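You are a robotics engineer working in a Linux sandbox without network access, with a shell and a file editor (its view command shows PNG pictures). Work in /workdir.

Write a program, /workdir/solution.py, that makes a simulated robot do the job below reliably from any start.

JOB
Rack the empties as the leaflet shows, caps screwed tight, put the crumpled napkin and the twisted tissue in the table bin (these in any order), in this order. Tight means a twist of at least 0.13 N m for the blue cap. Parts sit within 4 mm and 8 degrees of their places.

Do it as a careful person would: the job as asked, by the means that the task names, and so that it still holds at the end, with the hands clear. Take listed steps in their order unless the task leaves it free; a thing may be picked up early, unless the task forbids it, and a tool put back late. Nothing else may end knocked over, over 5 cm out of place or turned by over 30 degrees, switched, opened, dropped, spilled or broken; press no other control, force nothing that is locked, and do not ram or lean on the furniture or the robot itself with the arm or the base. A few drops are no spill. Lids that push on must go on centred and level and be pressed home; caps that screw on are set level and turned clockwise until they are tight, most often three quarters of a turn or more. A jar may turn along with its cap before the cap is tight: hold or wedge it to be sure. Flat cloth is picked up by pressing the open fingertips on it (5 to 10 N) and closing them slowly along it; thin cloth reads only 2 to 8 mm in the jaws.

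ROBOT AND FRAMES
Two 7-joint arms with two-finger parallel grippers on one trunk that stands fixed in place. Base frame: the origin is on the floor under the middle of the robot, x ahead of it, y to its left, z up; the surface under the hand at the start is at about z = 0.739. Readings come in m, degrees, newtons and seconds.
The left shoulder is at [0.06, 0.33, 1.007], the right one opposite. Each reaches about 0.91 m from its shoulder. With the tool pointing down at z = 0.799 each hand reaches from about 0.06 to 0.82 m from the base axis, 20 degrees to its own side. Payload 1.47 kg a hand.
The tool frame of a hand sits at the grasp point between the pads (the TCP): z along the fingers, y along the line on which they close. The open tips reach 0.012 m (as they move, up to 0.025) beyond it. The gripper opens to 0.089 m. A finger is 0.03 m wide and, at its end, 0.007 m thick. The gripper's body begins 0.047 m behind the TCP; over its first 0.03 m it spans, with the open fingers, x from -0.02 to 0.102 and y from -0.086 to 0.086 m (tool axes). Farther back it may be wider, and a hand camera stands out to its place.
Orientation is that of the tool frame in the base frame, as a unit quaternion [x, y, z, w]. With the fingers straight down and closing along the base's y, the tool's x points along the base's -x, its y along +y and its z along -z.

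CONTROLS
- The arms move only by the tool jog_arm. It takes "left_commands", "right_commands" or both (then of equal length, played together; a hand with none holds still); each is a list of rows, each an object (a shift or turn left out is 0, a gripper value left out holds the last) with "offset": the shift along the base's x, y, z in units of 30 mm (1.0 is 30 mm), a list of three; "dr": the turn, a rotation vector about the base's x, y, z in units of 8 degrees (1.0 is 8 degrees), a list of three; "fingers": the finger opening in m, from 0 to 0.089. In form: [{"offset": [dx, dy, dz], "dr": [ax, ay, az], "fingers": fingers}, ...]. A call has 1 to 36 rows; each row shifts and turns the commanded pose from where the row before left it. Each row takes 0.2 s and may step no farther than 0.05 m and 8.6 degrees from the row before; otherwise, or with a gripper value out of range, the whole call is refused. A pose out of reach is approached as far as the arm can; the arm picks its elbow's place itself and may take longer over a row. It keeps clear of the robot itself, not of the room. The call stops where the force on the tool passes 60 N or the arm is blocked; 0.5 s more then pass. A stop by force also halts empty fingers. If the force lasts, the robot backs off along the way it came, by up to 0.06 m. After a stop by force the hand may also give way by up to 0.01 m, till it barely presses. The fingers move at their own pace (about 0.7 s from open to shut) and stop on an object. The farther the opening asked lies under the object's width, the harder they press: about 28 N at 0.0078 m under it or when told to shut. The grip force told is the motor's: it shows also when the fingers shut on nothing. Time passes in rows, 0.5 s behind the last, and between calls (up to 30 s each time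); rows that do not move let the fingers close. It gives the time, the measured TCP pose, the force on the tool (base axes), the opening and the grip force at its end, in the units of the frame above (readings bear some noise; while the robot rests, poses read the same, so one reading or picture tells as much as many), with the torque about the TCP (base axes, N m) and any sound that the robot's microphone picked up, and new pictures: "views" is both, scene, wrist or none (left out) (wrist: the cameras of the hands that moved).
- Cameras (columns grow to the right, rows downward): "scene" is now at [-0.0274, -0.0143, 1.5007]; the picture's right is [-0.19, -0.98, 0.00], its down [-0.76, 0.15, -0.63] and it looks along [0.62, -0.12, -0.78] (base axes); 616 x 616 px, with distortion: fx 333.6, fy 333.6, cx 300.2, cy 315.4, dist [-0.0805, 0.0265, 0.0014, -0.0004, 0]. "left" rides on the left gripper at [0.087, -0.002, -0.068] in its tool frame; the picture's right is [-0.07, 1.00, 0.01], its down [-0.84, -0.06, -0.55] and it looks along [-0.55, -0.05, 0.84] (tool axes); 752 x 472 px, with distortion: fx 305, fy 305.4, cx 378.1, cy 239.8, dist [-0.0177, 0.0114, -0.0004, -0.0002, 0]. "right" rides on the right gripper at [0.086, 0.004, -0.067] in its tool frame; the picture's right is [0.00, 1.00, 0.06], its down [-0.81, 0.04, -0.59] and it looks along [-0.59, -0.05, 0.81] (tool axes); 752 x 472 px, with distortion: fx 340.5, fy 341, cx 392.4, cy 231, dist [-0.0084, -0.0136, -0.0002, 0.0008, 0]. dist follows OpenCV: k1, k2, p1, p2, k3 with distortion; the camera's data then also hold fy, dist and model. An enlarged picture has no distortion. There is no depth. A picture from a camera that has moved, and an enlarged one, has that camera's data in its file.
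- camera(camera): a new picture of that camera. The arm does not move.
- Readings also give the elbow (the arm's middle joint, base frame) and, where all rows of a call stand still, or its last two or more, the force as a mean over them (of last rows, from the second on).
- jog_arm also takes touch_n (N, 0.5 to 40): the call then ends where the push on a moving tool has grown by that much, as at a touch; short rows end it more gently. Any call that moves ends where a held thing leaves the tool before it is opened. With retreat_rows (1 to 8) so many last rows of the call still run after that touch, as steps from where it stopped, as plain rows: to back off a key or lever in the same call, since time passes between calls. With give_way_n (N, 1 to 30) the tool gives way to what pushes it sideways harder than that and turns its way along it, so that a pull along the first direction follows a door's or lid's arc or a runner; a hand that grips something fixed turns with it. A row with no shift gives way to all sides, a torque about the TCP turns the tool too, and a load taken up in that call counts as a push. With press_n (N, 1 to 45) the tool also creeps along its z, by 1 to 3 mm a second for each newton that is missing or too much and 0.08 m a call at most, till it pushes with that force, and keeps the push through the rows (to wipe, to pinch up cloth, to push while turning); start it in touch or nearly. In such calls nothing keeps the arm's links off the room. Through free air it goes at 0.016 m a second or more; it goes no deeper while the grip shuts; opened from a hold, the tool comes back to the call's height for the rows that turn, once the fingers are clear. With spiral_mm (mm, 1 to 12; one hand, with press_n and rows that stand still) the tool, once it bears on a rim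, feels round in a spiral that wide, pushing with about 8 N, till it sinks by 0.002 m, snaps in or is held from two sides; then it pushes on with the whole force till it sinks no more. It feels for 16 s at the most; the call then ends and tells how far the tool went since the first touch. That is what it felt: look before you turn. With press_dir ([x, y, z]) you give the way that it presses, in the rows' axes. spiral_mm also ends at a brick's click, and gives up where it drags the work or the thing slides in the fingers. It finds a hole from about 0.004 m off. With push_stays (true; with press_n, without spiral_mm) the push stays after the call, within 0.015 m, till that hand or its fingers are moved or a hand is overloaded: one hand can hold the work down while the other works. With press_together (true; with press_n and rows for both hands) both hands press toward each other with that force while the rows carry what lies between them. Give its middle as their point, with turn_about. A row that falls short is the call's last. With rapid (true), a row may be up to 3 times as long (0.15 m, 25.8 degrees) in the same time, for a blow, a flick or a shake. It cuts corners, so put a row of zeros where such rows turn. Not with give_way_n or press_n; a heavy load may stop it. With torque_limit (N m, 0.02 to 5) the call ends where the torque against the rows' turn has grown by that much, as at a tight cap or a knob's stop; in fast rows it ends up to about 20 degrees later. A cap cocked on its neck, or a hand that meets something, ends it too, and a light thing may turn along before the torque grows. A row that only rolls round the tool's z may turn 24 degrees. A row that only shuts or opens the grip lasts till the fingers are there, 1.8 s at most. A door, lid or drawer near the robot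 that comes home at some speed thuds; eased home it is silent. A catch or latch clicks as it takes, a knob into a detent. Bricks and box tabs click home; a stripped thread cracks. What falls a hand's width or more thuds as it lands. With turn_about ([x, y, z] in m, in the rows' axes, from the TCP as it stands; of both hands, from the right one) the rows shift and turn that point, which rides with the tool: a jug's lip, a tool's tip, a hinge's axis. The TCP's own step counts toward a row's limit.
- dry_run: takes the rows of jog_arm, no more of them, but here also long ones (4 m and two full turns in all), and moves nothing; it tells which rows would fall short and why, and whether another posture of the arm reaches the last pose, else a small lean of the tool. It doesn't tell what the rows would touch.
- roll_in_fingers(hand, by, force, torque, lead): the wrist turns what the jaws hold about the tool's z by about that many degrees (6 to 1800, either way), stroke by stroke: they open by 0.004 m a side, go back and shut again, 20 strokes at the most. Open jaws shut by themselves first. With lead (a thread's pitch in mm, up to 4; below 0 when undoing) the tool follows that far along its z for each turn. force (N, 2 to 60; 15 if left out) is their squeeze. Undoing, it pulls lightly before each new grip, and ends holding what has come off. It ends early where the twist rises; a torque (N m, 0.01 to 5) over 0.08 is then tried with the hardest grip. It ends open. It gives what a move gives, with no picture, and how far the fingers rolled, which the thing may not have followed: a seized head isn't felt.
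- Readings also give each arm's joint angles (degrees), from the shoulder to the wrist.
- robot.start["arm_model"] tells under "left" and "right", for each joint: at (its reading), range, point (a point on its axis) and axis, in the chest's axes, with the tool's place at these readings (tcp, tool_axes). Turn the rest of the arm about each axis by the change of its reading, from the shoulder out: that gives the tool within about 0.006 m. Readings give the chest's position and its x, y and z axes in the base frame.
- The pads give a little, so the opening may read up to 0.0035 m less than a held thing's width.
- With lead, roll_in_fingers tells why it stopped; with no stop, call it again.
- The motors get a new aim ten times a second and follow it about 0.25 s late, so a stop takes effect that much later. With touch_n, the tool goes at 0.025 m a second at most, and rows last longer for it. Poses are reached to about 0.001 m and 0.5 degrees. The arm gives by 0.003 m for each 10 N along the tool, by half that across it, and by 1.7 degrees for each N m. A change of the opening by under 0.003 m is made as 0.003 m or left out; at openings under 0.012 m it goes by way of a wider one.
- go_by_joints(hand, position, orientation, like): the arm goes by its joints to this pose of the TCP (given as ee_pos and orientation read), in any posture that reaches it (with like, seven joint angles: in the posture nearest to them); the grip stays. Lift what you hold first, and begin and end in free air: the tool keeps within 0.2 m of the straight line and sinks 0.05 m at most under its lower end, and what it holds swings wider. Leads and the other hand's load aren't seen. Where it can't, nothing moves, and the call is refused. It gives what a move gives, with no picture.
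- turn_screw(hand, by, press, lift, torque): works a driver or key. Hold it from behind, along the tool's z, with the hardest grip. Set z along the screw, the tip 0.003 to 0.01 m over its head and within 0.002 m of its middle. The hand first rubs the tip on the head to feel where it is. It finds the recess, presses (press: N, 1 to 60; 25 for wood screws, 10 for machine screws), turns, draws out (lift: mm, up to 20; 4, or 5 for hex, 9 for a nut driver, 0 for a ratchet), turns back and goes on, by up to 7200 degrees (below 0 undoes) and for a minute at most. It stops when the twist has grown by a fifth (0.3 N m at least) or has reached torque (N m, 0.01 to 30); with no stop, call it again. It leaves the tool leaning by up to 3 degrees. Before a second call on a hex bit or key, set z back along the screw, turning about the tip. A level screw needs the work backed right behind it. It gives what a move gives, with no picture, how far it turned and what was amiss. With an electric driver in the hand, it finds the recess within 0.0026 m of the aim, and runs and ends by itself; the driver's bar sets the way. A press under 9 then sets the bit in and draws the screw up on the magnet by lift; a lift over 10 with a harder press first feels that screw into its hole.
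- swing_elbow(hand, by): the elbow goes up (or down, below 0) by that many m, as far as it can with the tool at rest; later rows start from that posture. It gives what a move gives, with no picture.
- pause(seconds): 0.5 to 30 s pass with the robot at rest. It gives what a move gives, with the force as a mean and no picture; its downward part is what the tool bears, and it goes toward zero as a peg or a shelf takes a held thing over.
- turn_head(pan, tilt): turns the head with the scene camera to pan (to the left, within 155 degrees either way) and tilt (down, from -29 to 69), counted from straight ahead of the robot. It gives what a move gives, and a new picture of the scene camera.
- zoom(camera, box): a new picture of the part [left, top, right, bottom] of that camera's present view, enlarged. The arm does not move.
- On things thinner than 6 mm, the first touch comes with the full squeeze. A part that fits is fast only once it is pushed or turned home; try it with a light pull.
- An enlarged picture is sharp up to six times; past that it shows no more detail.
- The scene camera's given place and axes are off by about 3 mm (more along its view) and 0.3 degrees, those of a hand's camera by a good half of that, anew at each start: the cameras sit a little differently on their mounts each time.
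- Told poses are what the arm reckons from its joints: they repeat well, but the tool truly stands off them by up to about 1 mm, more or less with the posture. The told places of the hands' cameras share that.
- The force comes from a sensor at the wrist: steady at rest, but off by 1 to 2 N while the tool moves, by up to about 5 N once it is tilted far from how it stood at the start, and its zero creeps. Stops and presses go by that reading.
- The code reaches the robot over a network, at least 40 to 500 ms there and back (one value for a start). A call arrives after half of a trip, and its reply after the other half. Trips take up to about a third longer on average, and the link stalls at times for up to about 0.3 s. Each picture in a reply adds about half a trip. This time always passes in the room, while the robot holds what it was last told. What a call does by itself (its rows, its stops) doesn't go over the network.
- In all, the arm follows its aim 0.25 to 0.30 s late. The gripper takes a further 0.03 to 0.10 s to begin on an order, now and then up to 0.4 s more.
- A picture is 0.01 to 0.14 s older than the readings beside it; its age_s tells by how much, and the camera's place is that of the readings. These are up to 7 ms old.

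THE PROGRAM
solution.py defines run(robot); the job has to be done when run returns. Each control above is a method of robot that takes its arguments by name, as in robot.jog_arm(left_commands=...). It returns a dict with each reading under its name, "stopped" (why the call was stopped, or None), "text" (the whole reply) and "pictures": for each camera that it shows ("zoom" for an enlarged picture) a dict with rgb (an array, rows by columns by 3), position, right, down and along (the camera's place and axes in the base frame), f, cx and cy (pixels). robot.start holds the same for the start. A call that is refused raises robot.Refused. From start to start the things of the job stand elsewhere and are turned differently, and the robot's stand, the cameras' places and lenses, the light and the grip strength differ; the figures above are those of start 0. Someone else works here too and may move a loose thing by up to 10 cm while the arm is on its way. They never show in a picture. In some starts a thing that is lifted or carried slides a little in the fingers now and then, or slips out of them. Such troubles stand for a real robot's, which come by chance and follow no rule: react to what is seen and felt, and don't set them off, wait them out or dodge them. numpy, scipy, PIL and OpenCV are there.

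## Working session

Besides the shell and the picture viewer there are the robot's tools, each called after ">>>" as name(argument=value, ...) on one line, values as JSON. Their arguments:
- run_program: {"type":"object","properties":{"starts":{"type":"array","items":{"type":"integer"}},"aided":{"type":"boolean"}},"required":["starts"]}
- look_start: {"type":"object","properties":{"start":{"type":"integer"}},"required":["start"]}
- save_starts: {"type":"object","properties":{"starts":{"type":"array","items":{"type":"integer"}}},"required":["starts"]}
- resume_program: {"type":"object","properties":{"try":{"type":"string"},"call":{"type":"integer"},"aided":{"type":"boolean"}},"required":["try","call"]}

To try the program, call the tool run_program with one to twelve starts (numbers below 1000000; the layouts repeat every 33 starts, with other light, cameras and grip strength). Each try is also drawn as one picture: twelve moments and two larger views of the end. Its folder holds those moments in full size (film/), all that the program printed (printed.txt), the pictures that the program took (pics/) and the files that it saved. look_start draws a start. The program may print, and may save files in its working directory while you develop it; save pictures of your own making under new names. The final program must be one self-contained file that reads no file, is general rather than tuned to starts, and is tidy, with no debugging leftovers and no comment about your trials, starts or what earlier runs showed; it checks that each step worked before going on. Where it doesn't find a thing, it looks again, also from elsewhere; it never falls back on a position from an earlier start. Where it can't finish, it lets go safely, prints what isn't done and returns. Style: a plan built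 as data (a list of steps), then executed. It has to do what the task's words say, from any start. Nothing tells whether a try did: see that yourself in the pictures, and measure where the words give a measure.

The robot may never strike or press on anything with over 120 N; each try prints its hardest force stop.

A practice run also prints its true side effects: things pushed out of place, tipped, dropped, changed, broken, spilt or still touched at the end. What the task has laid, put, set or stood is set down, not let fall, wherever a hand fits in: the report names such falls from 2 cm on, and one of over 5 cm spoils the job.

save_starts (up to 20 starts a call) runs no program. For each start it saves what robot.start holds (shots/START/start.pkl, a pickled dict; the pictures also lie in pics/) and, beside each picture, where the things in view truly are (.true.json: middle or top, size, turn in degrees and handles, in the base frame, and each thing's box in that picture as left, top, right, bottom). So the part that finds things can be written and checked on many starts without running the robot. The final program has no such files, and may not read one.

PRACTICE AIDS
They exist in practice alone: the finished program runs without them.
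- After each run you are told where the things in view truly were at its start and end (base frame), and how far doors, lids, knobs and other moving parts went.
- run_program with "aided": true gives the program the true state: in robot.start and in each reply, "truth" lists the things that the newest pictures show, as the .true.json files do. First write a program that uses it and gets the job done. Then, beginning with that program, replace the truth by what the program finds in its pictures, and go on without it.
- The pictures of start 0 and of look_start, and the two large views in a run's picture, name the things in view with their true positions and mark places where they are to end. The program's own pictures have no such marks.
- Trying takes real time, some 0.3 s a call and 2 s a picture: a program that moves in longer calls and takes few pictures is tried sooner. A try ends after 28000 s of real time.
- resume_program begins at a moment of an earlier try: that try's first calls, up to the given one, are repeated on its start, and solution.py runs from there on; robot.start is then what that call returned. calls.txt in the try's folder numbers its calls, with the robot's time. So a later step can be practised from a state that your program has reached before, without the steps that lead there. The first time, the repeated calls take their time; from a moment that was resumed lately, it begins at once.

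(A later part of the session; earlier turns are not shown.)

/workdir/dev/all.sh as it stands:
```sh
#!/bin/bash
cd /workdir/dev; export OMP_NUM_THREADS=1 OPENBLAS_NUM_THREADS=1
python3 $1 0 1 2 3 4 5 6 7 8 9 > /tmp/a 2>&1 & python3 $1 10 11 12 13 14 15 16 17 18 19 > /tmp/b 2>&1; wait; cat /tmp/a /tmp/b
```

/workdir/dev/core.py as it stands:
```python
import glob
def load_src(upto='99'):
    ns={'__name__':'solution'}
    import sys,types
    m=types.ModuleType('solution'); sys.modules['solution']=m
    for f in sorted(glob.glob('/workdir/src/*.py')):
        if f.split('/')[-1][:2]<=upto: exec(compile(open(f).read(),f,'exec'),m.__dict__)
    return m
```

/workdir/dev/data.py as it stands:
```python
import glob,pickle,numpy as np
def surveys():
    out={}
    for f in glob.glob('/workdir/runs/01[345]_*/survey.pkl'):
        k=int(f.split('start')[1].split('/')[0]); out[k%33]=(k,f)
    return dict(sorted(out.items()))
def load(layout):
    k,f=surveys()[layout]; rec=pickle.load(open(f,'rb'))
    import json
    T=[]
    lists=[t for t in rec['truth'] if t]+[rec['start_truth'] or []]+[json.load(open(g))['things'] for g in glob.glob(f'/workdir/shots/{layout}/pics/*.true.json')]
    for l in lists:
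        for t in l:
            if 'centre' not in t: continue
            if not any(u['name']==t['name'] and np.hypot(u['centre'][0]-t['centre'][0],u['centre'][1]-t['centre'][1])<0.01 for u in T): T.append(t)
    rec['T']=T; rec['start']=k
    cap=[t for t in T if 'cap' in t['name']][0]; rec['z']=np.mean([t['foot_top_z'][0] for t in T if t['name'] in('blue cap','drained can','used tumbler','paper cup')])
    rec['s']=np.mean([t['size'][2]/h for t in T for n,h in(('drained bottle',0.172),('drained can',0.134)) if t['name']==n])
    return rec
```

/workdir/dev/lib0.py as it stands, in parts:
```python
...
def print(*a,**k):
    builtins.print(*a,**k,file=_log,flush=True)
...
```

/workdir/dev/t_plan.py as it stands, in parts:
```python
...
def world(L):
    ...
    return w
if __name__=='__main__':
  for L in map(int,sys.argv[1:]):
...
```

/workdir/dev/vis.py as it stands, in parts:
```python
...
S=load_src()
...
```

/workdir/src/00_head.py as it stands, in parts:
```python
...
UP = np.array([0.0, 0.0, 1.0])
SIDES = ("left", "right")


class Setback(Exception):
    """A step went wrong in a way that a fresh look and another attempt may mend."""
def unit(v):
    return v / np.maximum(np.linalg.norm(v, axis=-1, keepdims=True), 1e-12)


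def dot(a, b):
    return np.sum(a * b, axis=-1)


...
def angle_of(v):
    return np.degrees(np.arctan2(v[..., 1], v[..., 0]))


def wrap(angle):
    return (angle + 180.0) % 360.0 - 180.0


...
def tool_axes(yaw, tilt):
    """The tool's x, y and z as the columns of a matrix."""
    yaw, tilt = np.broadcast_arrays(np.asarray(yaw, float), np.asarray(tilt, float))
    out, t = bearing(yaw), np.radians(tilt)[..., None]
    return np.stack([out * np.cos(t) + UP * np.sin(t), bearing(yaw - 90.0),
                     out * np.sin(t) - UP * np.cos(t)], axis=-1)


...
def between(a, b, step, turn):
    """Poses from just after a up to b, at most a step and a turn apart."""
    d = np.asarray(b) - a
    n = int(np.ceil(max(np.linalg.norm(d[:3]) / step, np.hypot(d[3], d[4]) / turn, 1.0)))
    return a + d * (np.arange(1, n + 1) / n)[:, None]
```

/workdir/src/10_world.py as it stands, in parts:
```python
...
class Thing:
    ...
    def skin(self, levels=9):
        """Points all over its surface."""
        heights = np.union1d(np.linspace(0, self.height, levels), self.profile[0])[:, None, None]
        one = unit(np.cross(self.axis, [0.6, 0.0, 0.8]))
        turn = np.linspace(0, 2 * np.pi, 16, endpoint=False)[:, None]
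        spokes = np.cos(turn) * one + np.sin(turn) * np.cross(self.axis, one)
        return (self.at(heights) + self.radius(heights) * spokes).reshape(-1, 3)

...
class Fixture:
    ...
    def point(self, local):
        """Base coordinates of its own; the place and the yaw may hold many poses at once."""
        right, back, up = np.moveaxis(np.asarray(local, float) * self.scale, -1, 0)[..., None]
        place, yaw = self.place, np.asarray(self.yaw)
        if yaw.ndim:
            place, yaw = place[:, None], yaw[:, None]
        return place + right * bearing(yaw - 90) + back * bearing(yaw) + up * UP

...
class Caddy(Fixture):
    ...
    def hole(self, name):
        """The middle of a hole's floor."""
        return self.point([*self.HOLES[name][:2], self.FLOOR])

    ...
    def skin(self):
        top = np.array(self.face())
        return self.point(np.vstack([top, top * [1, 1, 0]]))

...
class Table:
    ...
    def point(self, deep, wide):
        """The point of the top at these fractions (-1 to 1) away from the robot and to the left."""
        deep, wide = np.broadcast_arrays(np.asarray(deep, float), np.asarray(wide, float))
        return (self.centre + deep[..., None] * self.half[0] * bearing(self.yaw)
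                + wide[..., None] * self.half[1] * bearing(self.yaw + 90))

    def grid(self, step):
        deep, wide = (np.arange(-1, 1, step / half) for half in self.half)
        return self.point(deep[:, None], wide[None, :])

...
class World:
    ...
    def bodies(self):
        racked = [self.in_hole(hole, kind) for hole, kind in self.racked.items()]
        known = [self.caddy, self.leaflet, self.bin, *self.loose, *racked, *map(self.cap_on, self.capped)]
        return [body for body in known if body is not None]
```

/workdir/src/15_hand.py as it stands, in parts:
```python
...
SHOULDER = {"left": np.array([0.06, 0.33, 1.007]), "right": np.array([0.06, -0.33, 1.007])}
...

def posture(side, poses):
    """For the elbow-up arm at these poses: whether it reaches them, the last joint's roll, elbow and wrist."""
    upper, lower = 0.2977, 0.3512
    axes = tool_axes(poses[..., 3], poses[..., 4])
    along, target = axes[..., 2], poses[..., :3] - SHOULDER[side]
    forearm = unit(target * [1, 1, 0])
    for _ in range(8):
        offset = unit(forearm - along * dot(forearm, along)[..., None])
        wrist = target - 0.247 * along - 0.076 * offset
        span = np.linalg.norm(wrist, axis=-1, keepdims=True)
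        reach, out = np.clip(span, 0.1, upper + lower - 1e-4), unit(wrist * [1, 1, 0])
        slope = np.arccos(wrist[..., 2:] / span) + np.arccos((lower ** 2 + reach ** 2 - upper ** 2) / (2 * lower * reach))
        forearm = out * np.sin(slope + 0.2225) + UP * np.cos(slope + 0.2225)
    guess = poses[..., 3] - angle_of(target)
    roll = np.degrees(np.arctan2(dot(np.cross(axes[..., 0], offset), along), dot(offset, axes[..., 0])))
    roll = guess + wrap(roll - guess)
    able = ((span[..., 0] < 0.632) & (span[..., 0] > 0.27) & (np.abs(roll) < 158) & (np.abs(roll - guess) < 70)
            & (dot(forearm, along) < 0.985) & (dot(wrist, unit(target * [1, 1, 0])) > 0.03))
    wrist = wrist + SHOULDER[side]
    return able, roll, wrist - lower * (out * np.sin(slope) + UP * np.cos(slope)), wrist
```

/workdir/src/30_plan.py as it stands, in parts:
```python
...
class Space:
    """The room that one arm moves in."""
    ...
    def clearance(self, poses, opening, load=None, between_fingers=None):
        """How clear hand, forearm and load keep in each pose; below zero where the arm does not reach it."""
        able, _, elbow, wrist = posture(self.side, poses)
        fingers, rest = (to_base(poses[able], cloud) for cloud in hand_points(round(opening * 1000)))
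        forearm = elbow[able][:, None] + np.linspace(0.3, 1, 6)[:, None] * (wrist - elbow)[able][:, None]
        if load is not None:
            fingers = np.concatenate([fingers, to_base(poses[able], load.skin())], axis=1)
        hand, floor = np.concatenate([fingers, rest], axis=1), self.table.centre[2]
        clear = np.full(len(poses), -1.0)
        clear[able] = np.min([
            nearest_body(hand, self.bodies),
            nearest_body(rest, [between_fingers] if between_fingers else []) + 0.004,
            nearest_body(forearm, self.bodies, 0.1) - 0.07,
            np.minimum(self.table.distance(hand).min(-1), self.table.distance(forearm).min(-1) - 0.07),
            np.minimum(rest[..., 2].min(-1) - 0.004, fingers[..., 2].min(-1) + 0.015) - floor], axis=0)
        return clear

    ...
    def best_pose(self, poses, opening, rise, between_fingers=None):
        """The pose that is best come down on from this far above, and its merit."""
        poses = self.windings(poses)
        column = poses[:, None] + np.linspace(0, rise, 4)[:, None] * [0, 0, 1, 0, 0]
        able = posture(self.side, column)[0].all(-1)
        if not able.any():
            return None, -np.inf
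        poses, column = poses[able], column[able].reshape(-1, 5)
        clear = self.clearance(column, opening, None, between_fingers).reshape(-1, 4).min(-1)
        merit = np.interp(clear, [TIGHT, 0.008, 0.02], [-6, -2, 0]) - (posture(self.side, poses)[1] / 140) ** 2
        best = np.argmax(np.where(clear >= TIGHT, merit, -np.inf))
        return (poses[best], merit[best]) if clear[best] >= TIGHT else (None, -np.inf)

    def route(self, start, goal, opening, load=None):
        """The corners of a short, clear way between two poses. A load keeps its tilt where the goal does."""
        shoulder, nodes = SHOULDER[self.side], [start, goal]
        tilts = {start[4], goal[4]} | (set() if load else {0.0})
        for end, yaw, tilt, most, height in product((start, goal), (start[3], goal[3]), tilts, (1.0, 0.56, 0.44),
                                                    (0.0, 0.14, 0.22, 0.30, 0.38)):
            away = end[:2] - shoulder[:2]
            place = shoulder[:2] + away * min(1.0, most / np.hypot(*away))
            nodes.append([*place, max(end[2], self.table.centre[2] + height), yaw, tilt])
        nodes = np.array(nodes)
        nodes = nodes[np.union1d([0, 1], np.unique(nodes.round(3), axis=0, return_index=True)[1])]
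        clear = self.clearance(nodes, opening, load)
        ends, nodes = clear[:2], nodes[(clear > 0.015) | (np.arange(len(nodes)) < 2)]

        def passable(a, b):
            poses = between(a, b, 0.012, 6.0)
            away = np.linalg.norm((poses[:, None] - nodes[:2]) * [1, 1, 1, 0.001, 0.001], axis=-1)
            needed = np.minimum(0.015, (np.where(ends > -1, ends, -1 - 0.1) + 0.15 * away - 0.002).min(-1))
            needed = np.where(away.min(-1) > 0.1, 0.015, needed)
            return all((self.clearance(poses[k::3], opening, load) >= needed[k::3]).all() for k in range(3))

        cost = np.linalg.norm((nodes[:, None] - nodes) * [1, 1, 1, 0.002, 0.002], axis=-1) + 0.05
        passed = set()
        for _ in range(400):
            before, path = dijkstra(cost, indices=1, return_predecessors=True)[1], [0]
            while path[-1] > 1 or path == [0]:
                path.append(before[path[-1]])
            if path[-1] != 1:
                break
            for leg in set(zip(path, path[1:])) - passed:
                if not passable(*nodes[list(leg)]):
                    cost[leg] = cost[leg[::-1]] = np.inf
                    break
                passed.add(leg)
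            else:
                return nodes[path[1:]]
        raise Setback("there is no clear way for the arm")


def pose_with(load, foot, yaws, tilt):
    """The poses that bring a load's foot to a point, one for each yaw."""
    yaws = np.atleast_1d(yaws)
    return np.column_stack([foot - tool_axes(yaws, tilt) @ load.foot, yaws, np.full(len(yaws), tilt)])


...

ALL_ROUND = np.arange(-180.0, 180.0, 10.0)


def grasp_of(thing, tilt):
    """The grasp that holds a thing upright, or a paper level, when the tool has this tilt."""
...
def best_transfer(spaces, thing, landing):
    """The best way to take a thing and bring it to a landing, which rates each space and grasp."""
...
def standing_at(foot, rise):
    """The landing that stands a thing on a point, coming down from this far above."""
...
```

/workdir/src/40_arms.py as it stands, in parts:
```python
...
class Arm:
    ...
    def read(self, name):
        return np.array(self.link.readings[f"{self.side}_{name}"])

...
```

View /workdir/out/a.png

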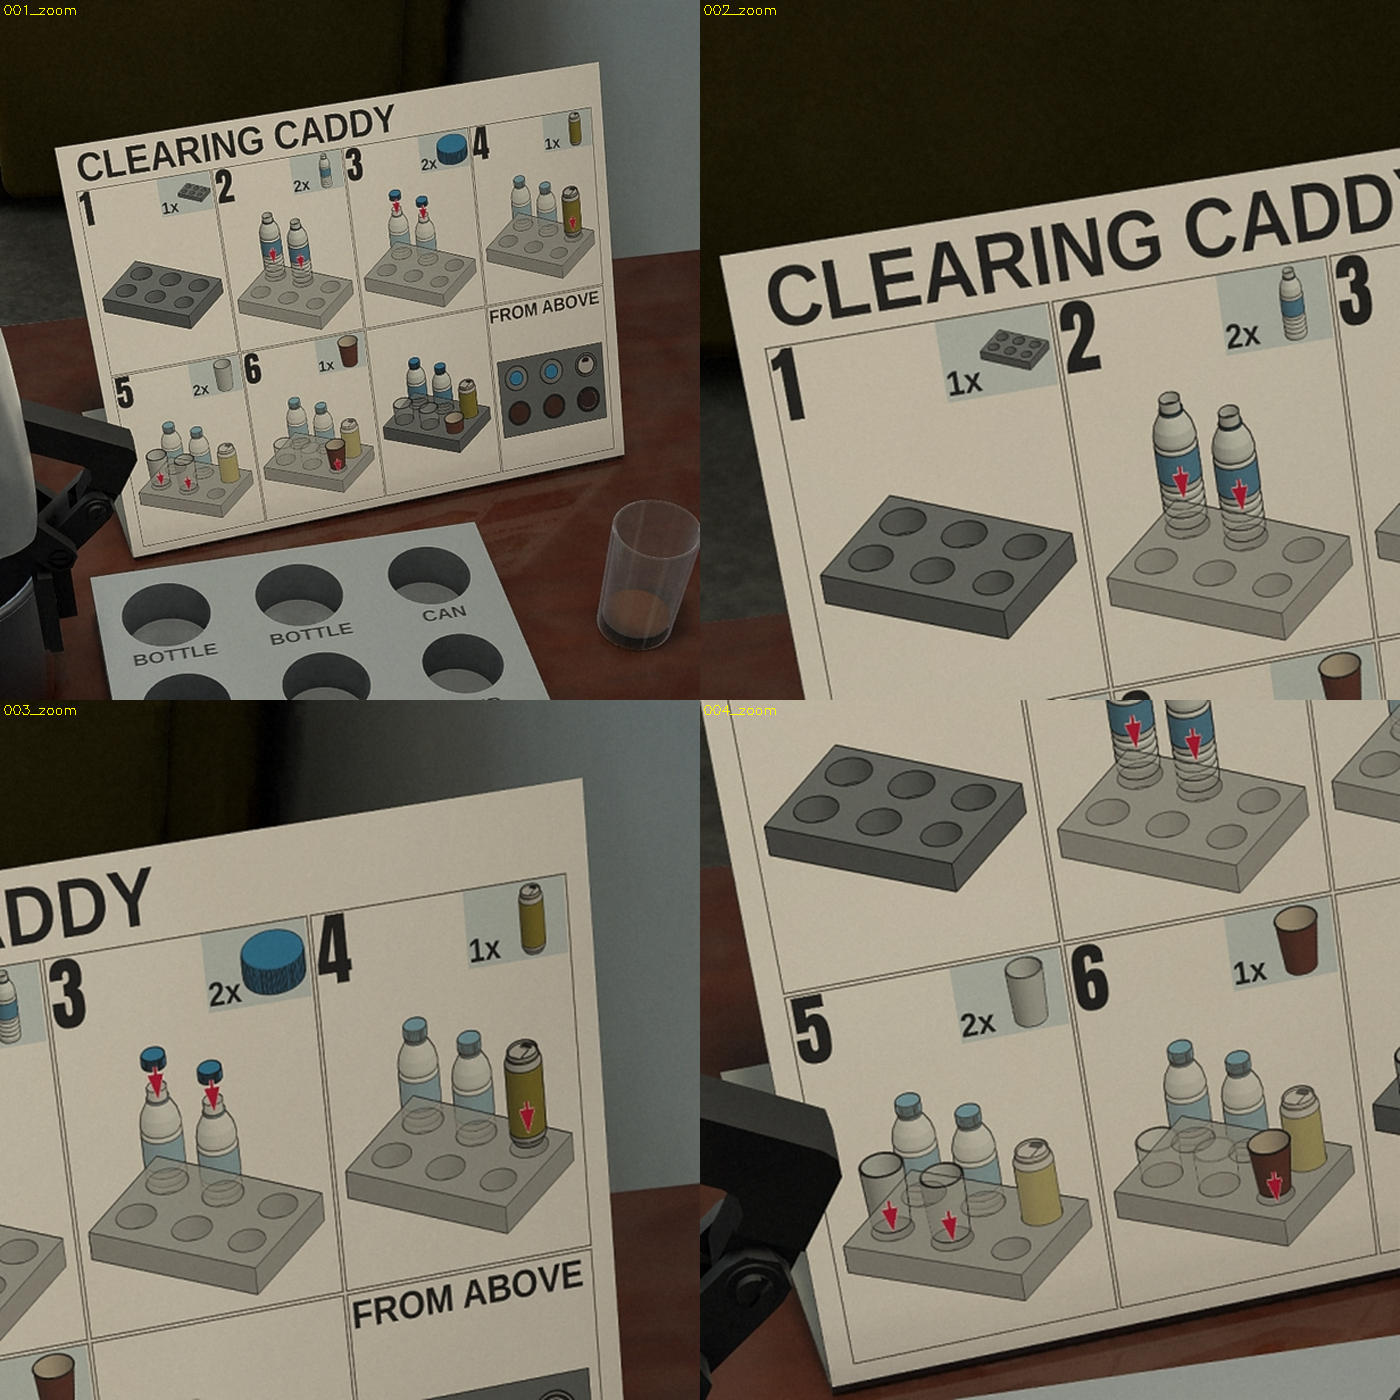

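```bash
cd /workdir && python3 - <<'E'
import re
p='src/15_hand.py'; s=open(p).read()
old=s[s.index('def posture(side, poses):'):]
new='''def posture(side, poses):
    """For the elbow-up arm at these poses: its slack in reaching them, the last joint's roll, elbow and wrist."""
    upper, lower = 0.2977, 0.3512
    axes = tool_axes(poses[..., 3], poses[..., 4])
    along, target = axes[..., 2], poses[..., :3] - SHOULDER[side]
    forearm = ahead = unit(target * [1, 1, 0])
    for _ in range(8):
        offset = unit(forearm - along * dot(forearm, along)[..., None])
        wrist = target - 0.247 * along - 0.076 * offset
        span = np.linalg.norm(wrist, axis=-1, keepdims=True)
        reach, out = np.clip(span, 0.1, upper + lower - 1e-4), unit(wrist * [1, 1, 0])
        bend = np.arccos((lower ** 2 + reach ** 2 - upper ** 2) / (2 * lower * reach))
        slope = np.arccos(wrist[..., 2:] / span) + bend
        forearm = out * np.sin(slope + 0.2225) + UP * np.cos(slope + 0.2225)
    guess = poses[..., 3] - angle_of(target)
    roll = np.degrees(np.arctan2(dot(np.cross(axes[..., 0], offset), along), dot(offset, axes[..., 0])))
    roll = guess + wrap(roll - guess)
    slack = np.min([0.632 - span[..., 0], span[..., 0] - 0.27, dot(wrist, ahead) - 0.04,
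                    (156 - np.abs(roll)) / 1000, (60 - np.abs(roll - guess)) / 1000,
                    (0.97 - dot(forearm, along)) / 2], axis=0)
    wrist = wrist + SHOULDER[side]
    return slack, roll, wrist - lower * (out * np.sin(slope) + UP * np.cos(slope)), wrist


def viewpoints(target, span):
    """Poses from which a hand's camera looks at a point from this far."""
    yaw, tilt = (grid.ravel() for grid in np.meshgrid(ALL_ROUND, (0.0, 15.0, 30.0, 45.0, 60.0)))
    sight = np.array([0.087, 0.0, -0.068]) + span * np.array([-0.45, 0.0, 0.89])
    return np.column_stack([target - tool_axes(yaw, tilt) @ sight, yaw, tilt])


'''
s=s.replace(old,new)
open(p,'w').write(s)
p='src/00_head.py'; s=open(p).read()
s=s.replace('SIDES = ("left", "right")\n','SIDES = ("left", "right")\nALL_ROUND = np.arange(-180.0, 180.0, 10.0)\n')
open(p,'w').write(s)
p='src/30_plan.py'; s=open(p).read()
s=s.replace('ALL_ROUND = np.arange(-180.0, 180.0, 10.0)\n\n\n','')
s=s.replace('''        able, _, elbow, wrist = posture(self.side, poses)
''','''        slack, _, elbow, wrist = posture(self.side, poses)
        able = slack > -0.010
''')
s=s.replace("able = posture(self.side, column)[0].all(-1)","able = posture(self.side, column)[0].min(-1) > 0")
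old=s[s.index('    def route(self'):s.index('def pose_with')]
new='''    def route(self, start, goal, opening, load=None):
        """The corners of a short, clear way between two poses, with as wide a berth as can be had."""
        shoulder, nodes = SHOULDER[self.side], [start, goal]
        for end in (start, goal):
            away = end[:2] - shoulder[:2]
            yaws = {start[3], goal[3], float(angle_of(away))}
            tilts = {start[4], goal[4]} | (set() if load else {20.0})
            for yaw, tilt, most, height in product(yaws, tilts, (1.0, 0.60, 0.52, 0.42), (0, .12, .19, .26, .33, .41)):
                place = shoulder[:2] + away * min(1.0, most / np.hypot(*away))
                nodes.append([*place, max(end[2], self.table.centre[2] + height), yaw, tilt])
        nodes = np.array(nodes)
        nodes = nodes[np.union1d([0, 1], np.unique(nodes.round(3), axis=0, return_index=True)[1])]
        clear = self.clearance(nodes, opening, load)
        for berth in (0.028, 0.015, 0.006):
            def passable(a, b):
                poses = between(a, b, 0.012, 6.0)
                away = np.linalg.norm((poses[:, None] - nodes[:2]) * [1, 1, 1, 0.001, 0.001], axis=-1)
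                needed = np.where(away < 0.1, clear[:2] - 0.002 + 0.12 * away, berth).min(-1, initial=berth)
                return all((self.clearance(poses[k::3], opening, load) >= needed[k::3]).all() for k in range(3))

            way = shortest_way(np.vstack([nodes[:2], nodes[2:][clear[2:] > berth]]), passable)
            if way is not None:
                return way
        raise Setback("there is no clear way for the arm")


def shortest_way(nodes, passable):
    """The corners of the shortest way from the first node to the second whose legs are all passable."""
    cost = np.linalg.norm((nodes[:, None] - nodes) * [1, 1, 1, 0.002, 0.002], axis=-1) + 0.05
    passed = set()
    for _ in range(600):
        before, path = dijkstra(cost, indices=1, return_predecessors=True)[1], [0]
        if before[0] < 0:
            break
        while path[-1] != 1:
            path.append(before[path[-1]])
        for leg in zip(path, path[1:]):
            if leg not in passed and not passable(*nodes[list(leg)]):
                cost[leg] = cost[leg[::-1]] = np.inf
                break
            passed.add(leg)
        else:
            return nodes[path[1:]]
    return None


'''
s=s.replace(old,new)
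open(p,'w').write(s)
E
dev/all.sh t_plan.py; python3 - <<'E'
import sys; sys.path.insert(0,'/workdir/dev')
import data,glob,json,numpy as np
for L in range(0,20,2):
    for g in glob.glob(f'/workdir/shots/{L}/pics/*scene.true.json'):
        for t in json.load(open(g))['things']:
            if 'napkin' in t['name'] or 'tissue' in t['name']: print(L,{k:v for k,v in t.items() if k not in('box','corners')}, np.round(np.linalg.norm(np.diff(np.array(t['corners'])[:3],axis=0),axis=1),3) if 'corners' in t else '')
E
```

```text
 0 bot:r8/-0 bot:r-65/-1>r0/-0 cap:r8/-3 cap:r0/-2 can:r0/-0 gla:r8/-1 gla:l16/-1 cup:l24/-2 pap:l0/-3 pap:l0/-3 16
 1 bot:r0/-0 bot:r-65/-1>r0/-0 cap:r0/-3 cap:r32/-7 can:l32/-1 gla:r0/-0 gla:r0/-1 cup:l8/-1 pap:l0/-3 pap:l0/-4 13
 2 bot:r8/-0 bot:r-65/-1>r0/-0 cap:l8/-3 cap:r0/-3 can:r16/-0 gla:r0/-0 gla:l8/-1 cup:r0/-1 pap:l0/-3 pap:r15/-4 17
 3 bot:r16/-0 bot:l-65/-0>l0/-0 cap:l0/-2 cap:l0/-2 can:l16/-0NOROUTE gla:r16/-0 gla:r24/-1 cup:r8/-1 pap:l0/-3 pap:l0/-3 17
 4 bot:r16/-0 bot:r-65/-1>r0/-0 cap:r16/-3 cap:r0/-2 can:r0/-0 gla:r8/-1 gla:l32/-2 cup:r8/-1 pap:l15/-4 pap:l15/-6 12
 5 bot:r8/-0 bot:l-65/-1>r16/-0 cap:r8/-3 cap:r16/-3 can:r16/-0 gla:l16/-1 gla:r8/-0 cup:r8/-1 pap:l30/-4 pap:l30/-4 11
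 6 bot:r48/-3 bot:l-55/-2>l8/-0 cap:l8/-3 cap:l8/-3 can:r8/-0 gla:l8/-1 gla:l0/-1 cup:r0/-1 pap:l0/-3 pap:l0/-3 14
 7 bot:r0/-0 bot:l-55/-1>r0/-0 cap:r0/-3 cap:l24/-4 can:r0/-0 gla:l-10/-1 gla:r8/-1 cup:r0/-1 pap:l0/-3 pap:l0/-3 14
 8 bot:r8/-0 bot:r-65/-1>r8/-0 cap:l8/-3 cap:r8/-3 can:r0/-0 gla:l16/-0 gla:r16/-1 cup:l16/-1 pap:l15/-4 pap:l15/-4 11
 9 bot:l0/-0 bot:r75/-2>l8/-0 cap:l0/-3 cap:l16/-4 can:r24/-1 gla:l8/-1 gla:l8/-1 cup:r32/-3 pap:l0/-3 pap:l0/-3 14
10 bot:r0/-0 bot:r-65/-1>r0/-0 cap:r8/-3 cap:FAIL can:r0/-0 gla:r0/-0 gla:l8/-1 cup:r8/-1 pap:l0/-3 pap:l0/-8 14
11 bot:r24/-1 bot:r-55/-1>r16/-0 cap:l24/-4 cap:r16/-4 can:r24/-1 gla:r16/-1 gla:r0/-1 cup:l8/-1 pap:l15/-4 pap:l15/-4 9
12 bot:r16/-0 bot:FAIL cap:l8/-3 cap:r8/-3 can:r8/-0 gla:r8/-0 gla:l8/-0 cup:r8/-0 pap:l0/-3 pap:l0/-3 11
13 bot:r8/-0 bot:r-65/-1>r0/-0 cap:r0/-2 cap:r-10/-5 can:r0/-0 gla:r8/-1 gla:r40/-5 cup:r16/-1 pap:l45/-7 pap:l45/-8 8
14 bot:r0/-0 bot:r-65/-1>r8/-0 cap:r0/-3 cap:r8/-3 can:r8/-0 gla:r0/-1 gla:r16/-1 cup:r0/-1 pap:r30/-5 pap:l30/-5 9
15 bot:r8/-0 bot:r-65/-1>r0/-0 cap:r8/-3 cap:r0/-2 can:r0/-0 gla:r8/-0 gla:l0/-0 cup:r8/-1 pap:l0/-4 pap:l0/-4 15
16 bot:r24/-1 bot:r-65/-1>r8/-0 cap:l8/-3 cap:r8/-3 can:r0/-0 gla:r8/-1 gla:r16/-1 cup:l8/-1 pap:l0/-3 pap:l0/-4 16
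17 bot:r16/-0 bot:r-55/-1>r16/-0 cap:r16/-3 cap:r16/-4 can:l16/-0>r16/-0 gla:l-10/-1 gla:r24/-2 cup:r8/-1 pap:l15/-3 pap:l15/-3 12
18 bot:r16/-0 bot:r-55/-1>r8/-0 cap:r24/-5 cap:r8/-3 can:l40/-2>r0/-0 gla:r8/-1 gla:r8/-1 cup:r0/-1 pap:l15/-3 pap:l15/-4 13
19 bot:l24/-1 bot:r65/-1>r0/-0 cap:l0/-3 cap:r0/-3 can:r0/-0 gla:r0/-0 gla:r16/-1 cup:l8/-1 pap:l0/-3 pap:l0/-3 12
0 {'name': 'crumpled napkin', 'centre': [0.488, 0.242, 0.753], 'top_z': 0.771} [0.075 0.02 ]
0 {'name': 'twisted tissue', 'centre': [0.511, 0.12, 0.751], 'top_z': 0.765} [0.018 0.055]
2 {'name': 'crumpled napkin', 'centre': [0.376, 0.287, 0.757], 'top_z': 0.775} [0.074 0.02 ]
2 {'name': 'twisted tissue', 'centre': [0.414, 0.168, 0.755], 'top_z': 0.769} [0.017 0.055]
4 {'name': 'crumpled napkin', 'centre': [0.624, 0.214, 0.753], 'top_z': 0.771} [0.075 0.021]
4 {'name': 'twisted tissue', 'centre': [0.626, 0.089, 0.751], 'top_z': 0.766} [0.018 0.056]
6 {'name': 'crumpled napkin', 'centre': [0.465, 0.46, 0.749], 'top_z': 0.767} [0.075 0.021]
6 {'name': 'twisted tissue', 'centre': [0.511, 0.344, 0.747], 'top_z': 0.762} [0.018 0.055]
8 {'name': 'crumpled napkin', 'centre': [0.526, 0.318, 0.751], 'top_z': 0.769} [0.075 0.021]
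8 {'name': 'twisted tissue', 'centre': [0.542, 0.195, 0.749], 'top_z': 0.764} [0.019 0.055]
10 {'name': 'crumpled napkin', 'centre': [0.458, 0.298, 0.763], 'top_z': 0.781} [0.075 0.021]
10 {'name': 'twisted tissue', 'centre': [0.481, 0.176, 0.761], 'top_z': 0.776} [0.018 0.054]
12 {'name': 'crumpled napkin', 'centre': [0.544, 0.351, 0.757], 'top_z': 0.775} [0.075 0.022]
12 {'name': 'twisted tissue', 'centre': [0.559, 0.227, 0.755], 'top_z': 0.77} [0.018 0.055]
14 {'name': 'crumpled napkin', 'centre': [0.6, 0.145, 0.744], 'top_z': 0.762} [0.075 0.021]
14 {'name': 'twisted tissue', 'centre': [0.594, 0.02, 0.742], 'top_z': 0.756} [0.018 0.055]
16 {'name': 'crumpled napkin', 'centre': [0.44, 0.373, 0.752], 'top_z': 0.77} [0.075 0.021]
16 {'name': 'twisted tissue', 'centre': [0.476, 0.254, 0.75], 'top_z': 0.764} [0.017 0.055]
18 {'name': 'crumpled napkin', 'centre': [0.644, 0.272, 0.75], 'top_z': 0.768} [0.074 0.021]
18 {'name': 'twisted tissue', 'centre': [0.637, 0.147, 0.748], 'top_z': 0.762} [0.019 0.055]
```

```bash
cd /workdir && cat > dev/top.py <<'E'
from vis import *
def top(w,extra=(),size=620):
    im=np.full((size,size*3//2,3),255,np.uint8); k=size/1.0
    f=lambda P:np.stack([size*.75-P[...,1]*k,size-(P[...,0]-0.0)*k],-1).astype(np.int32)
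    cv2.polylines(im,[f(w.table.point([-1,-1,1,1],[-1,1,1,-1]))],True,(0,0,128),1)
    for b in w.bodies():
        cv2.polylines(im,[cv2.convexHull(f(b.skin()))],True,(0,0,0),1)
        if hasattr(b,'kind'): cv2.putText(im,b.kind.name[:3],tuple(f(b.middle).tolist()),0,.4,(200,0,0))
    for s in S.SHOULDER.values(): cv2.circle(im,tuple(f(s).tolist()),8,(0,150,0),-1)
    for P in extra: cv2.polylines(im,[cv2.convexHull(f(P))],True,(0,150,0),1)
    return im
if __name__=='__main__':
    from t_plan import world
    cv2.imwrite('/workdir/out/a.png',np.hstack([top(world(int(L)),size=420) for L in sys.argv[1:]]))
E
cd dev && python3 top.py 3 10 12 && python3 - <<'E'
from t_plan import *
w=world(3)
for h in ('back left','back middle'): w.racked[h]=S.KINDS['bottle']; w.capped.append(h)
w.loose=[t for t in w.loose if t.kind.name not in('bottle','cap')]
th=[t for t in w.loose if t.kind.name=='can'][0]
tr=S.best_transfer([S.Space(h,w.table,w.bodies()) for h in S.SIDES],th,S.standing_at(w.caddy.hole('back right'),0.05))
print(tr.side,tr.pick,tr.place,S.angle_of(tr.pick[:3]-S.SHOULDER[tr.side]),S.angle_of(tr.place[:3]-S.SHOULDER[tr.side]))
E
```

```text
left [ 0.5298  0.3161  0.885   0.     16.    ] [  0.7324   0.0393   0.8913 -20.      16.    ] -1.6927470993490588 -23.382304077136155
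```

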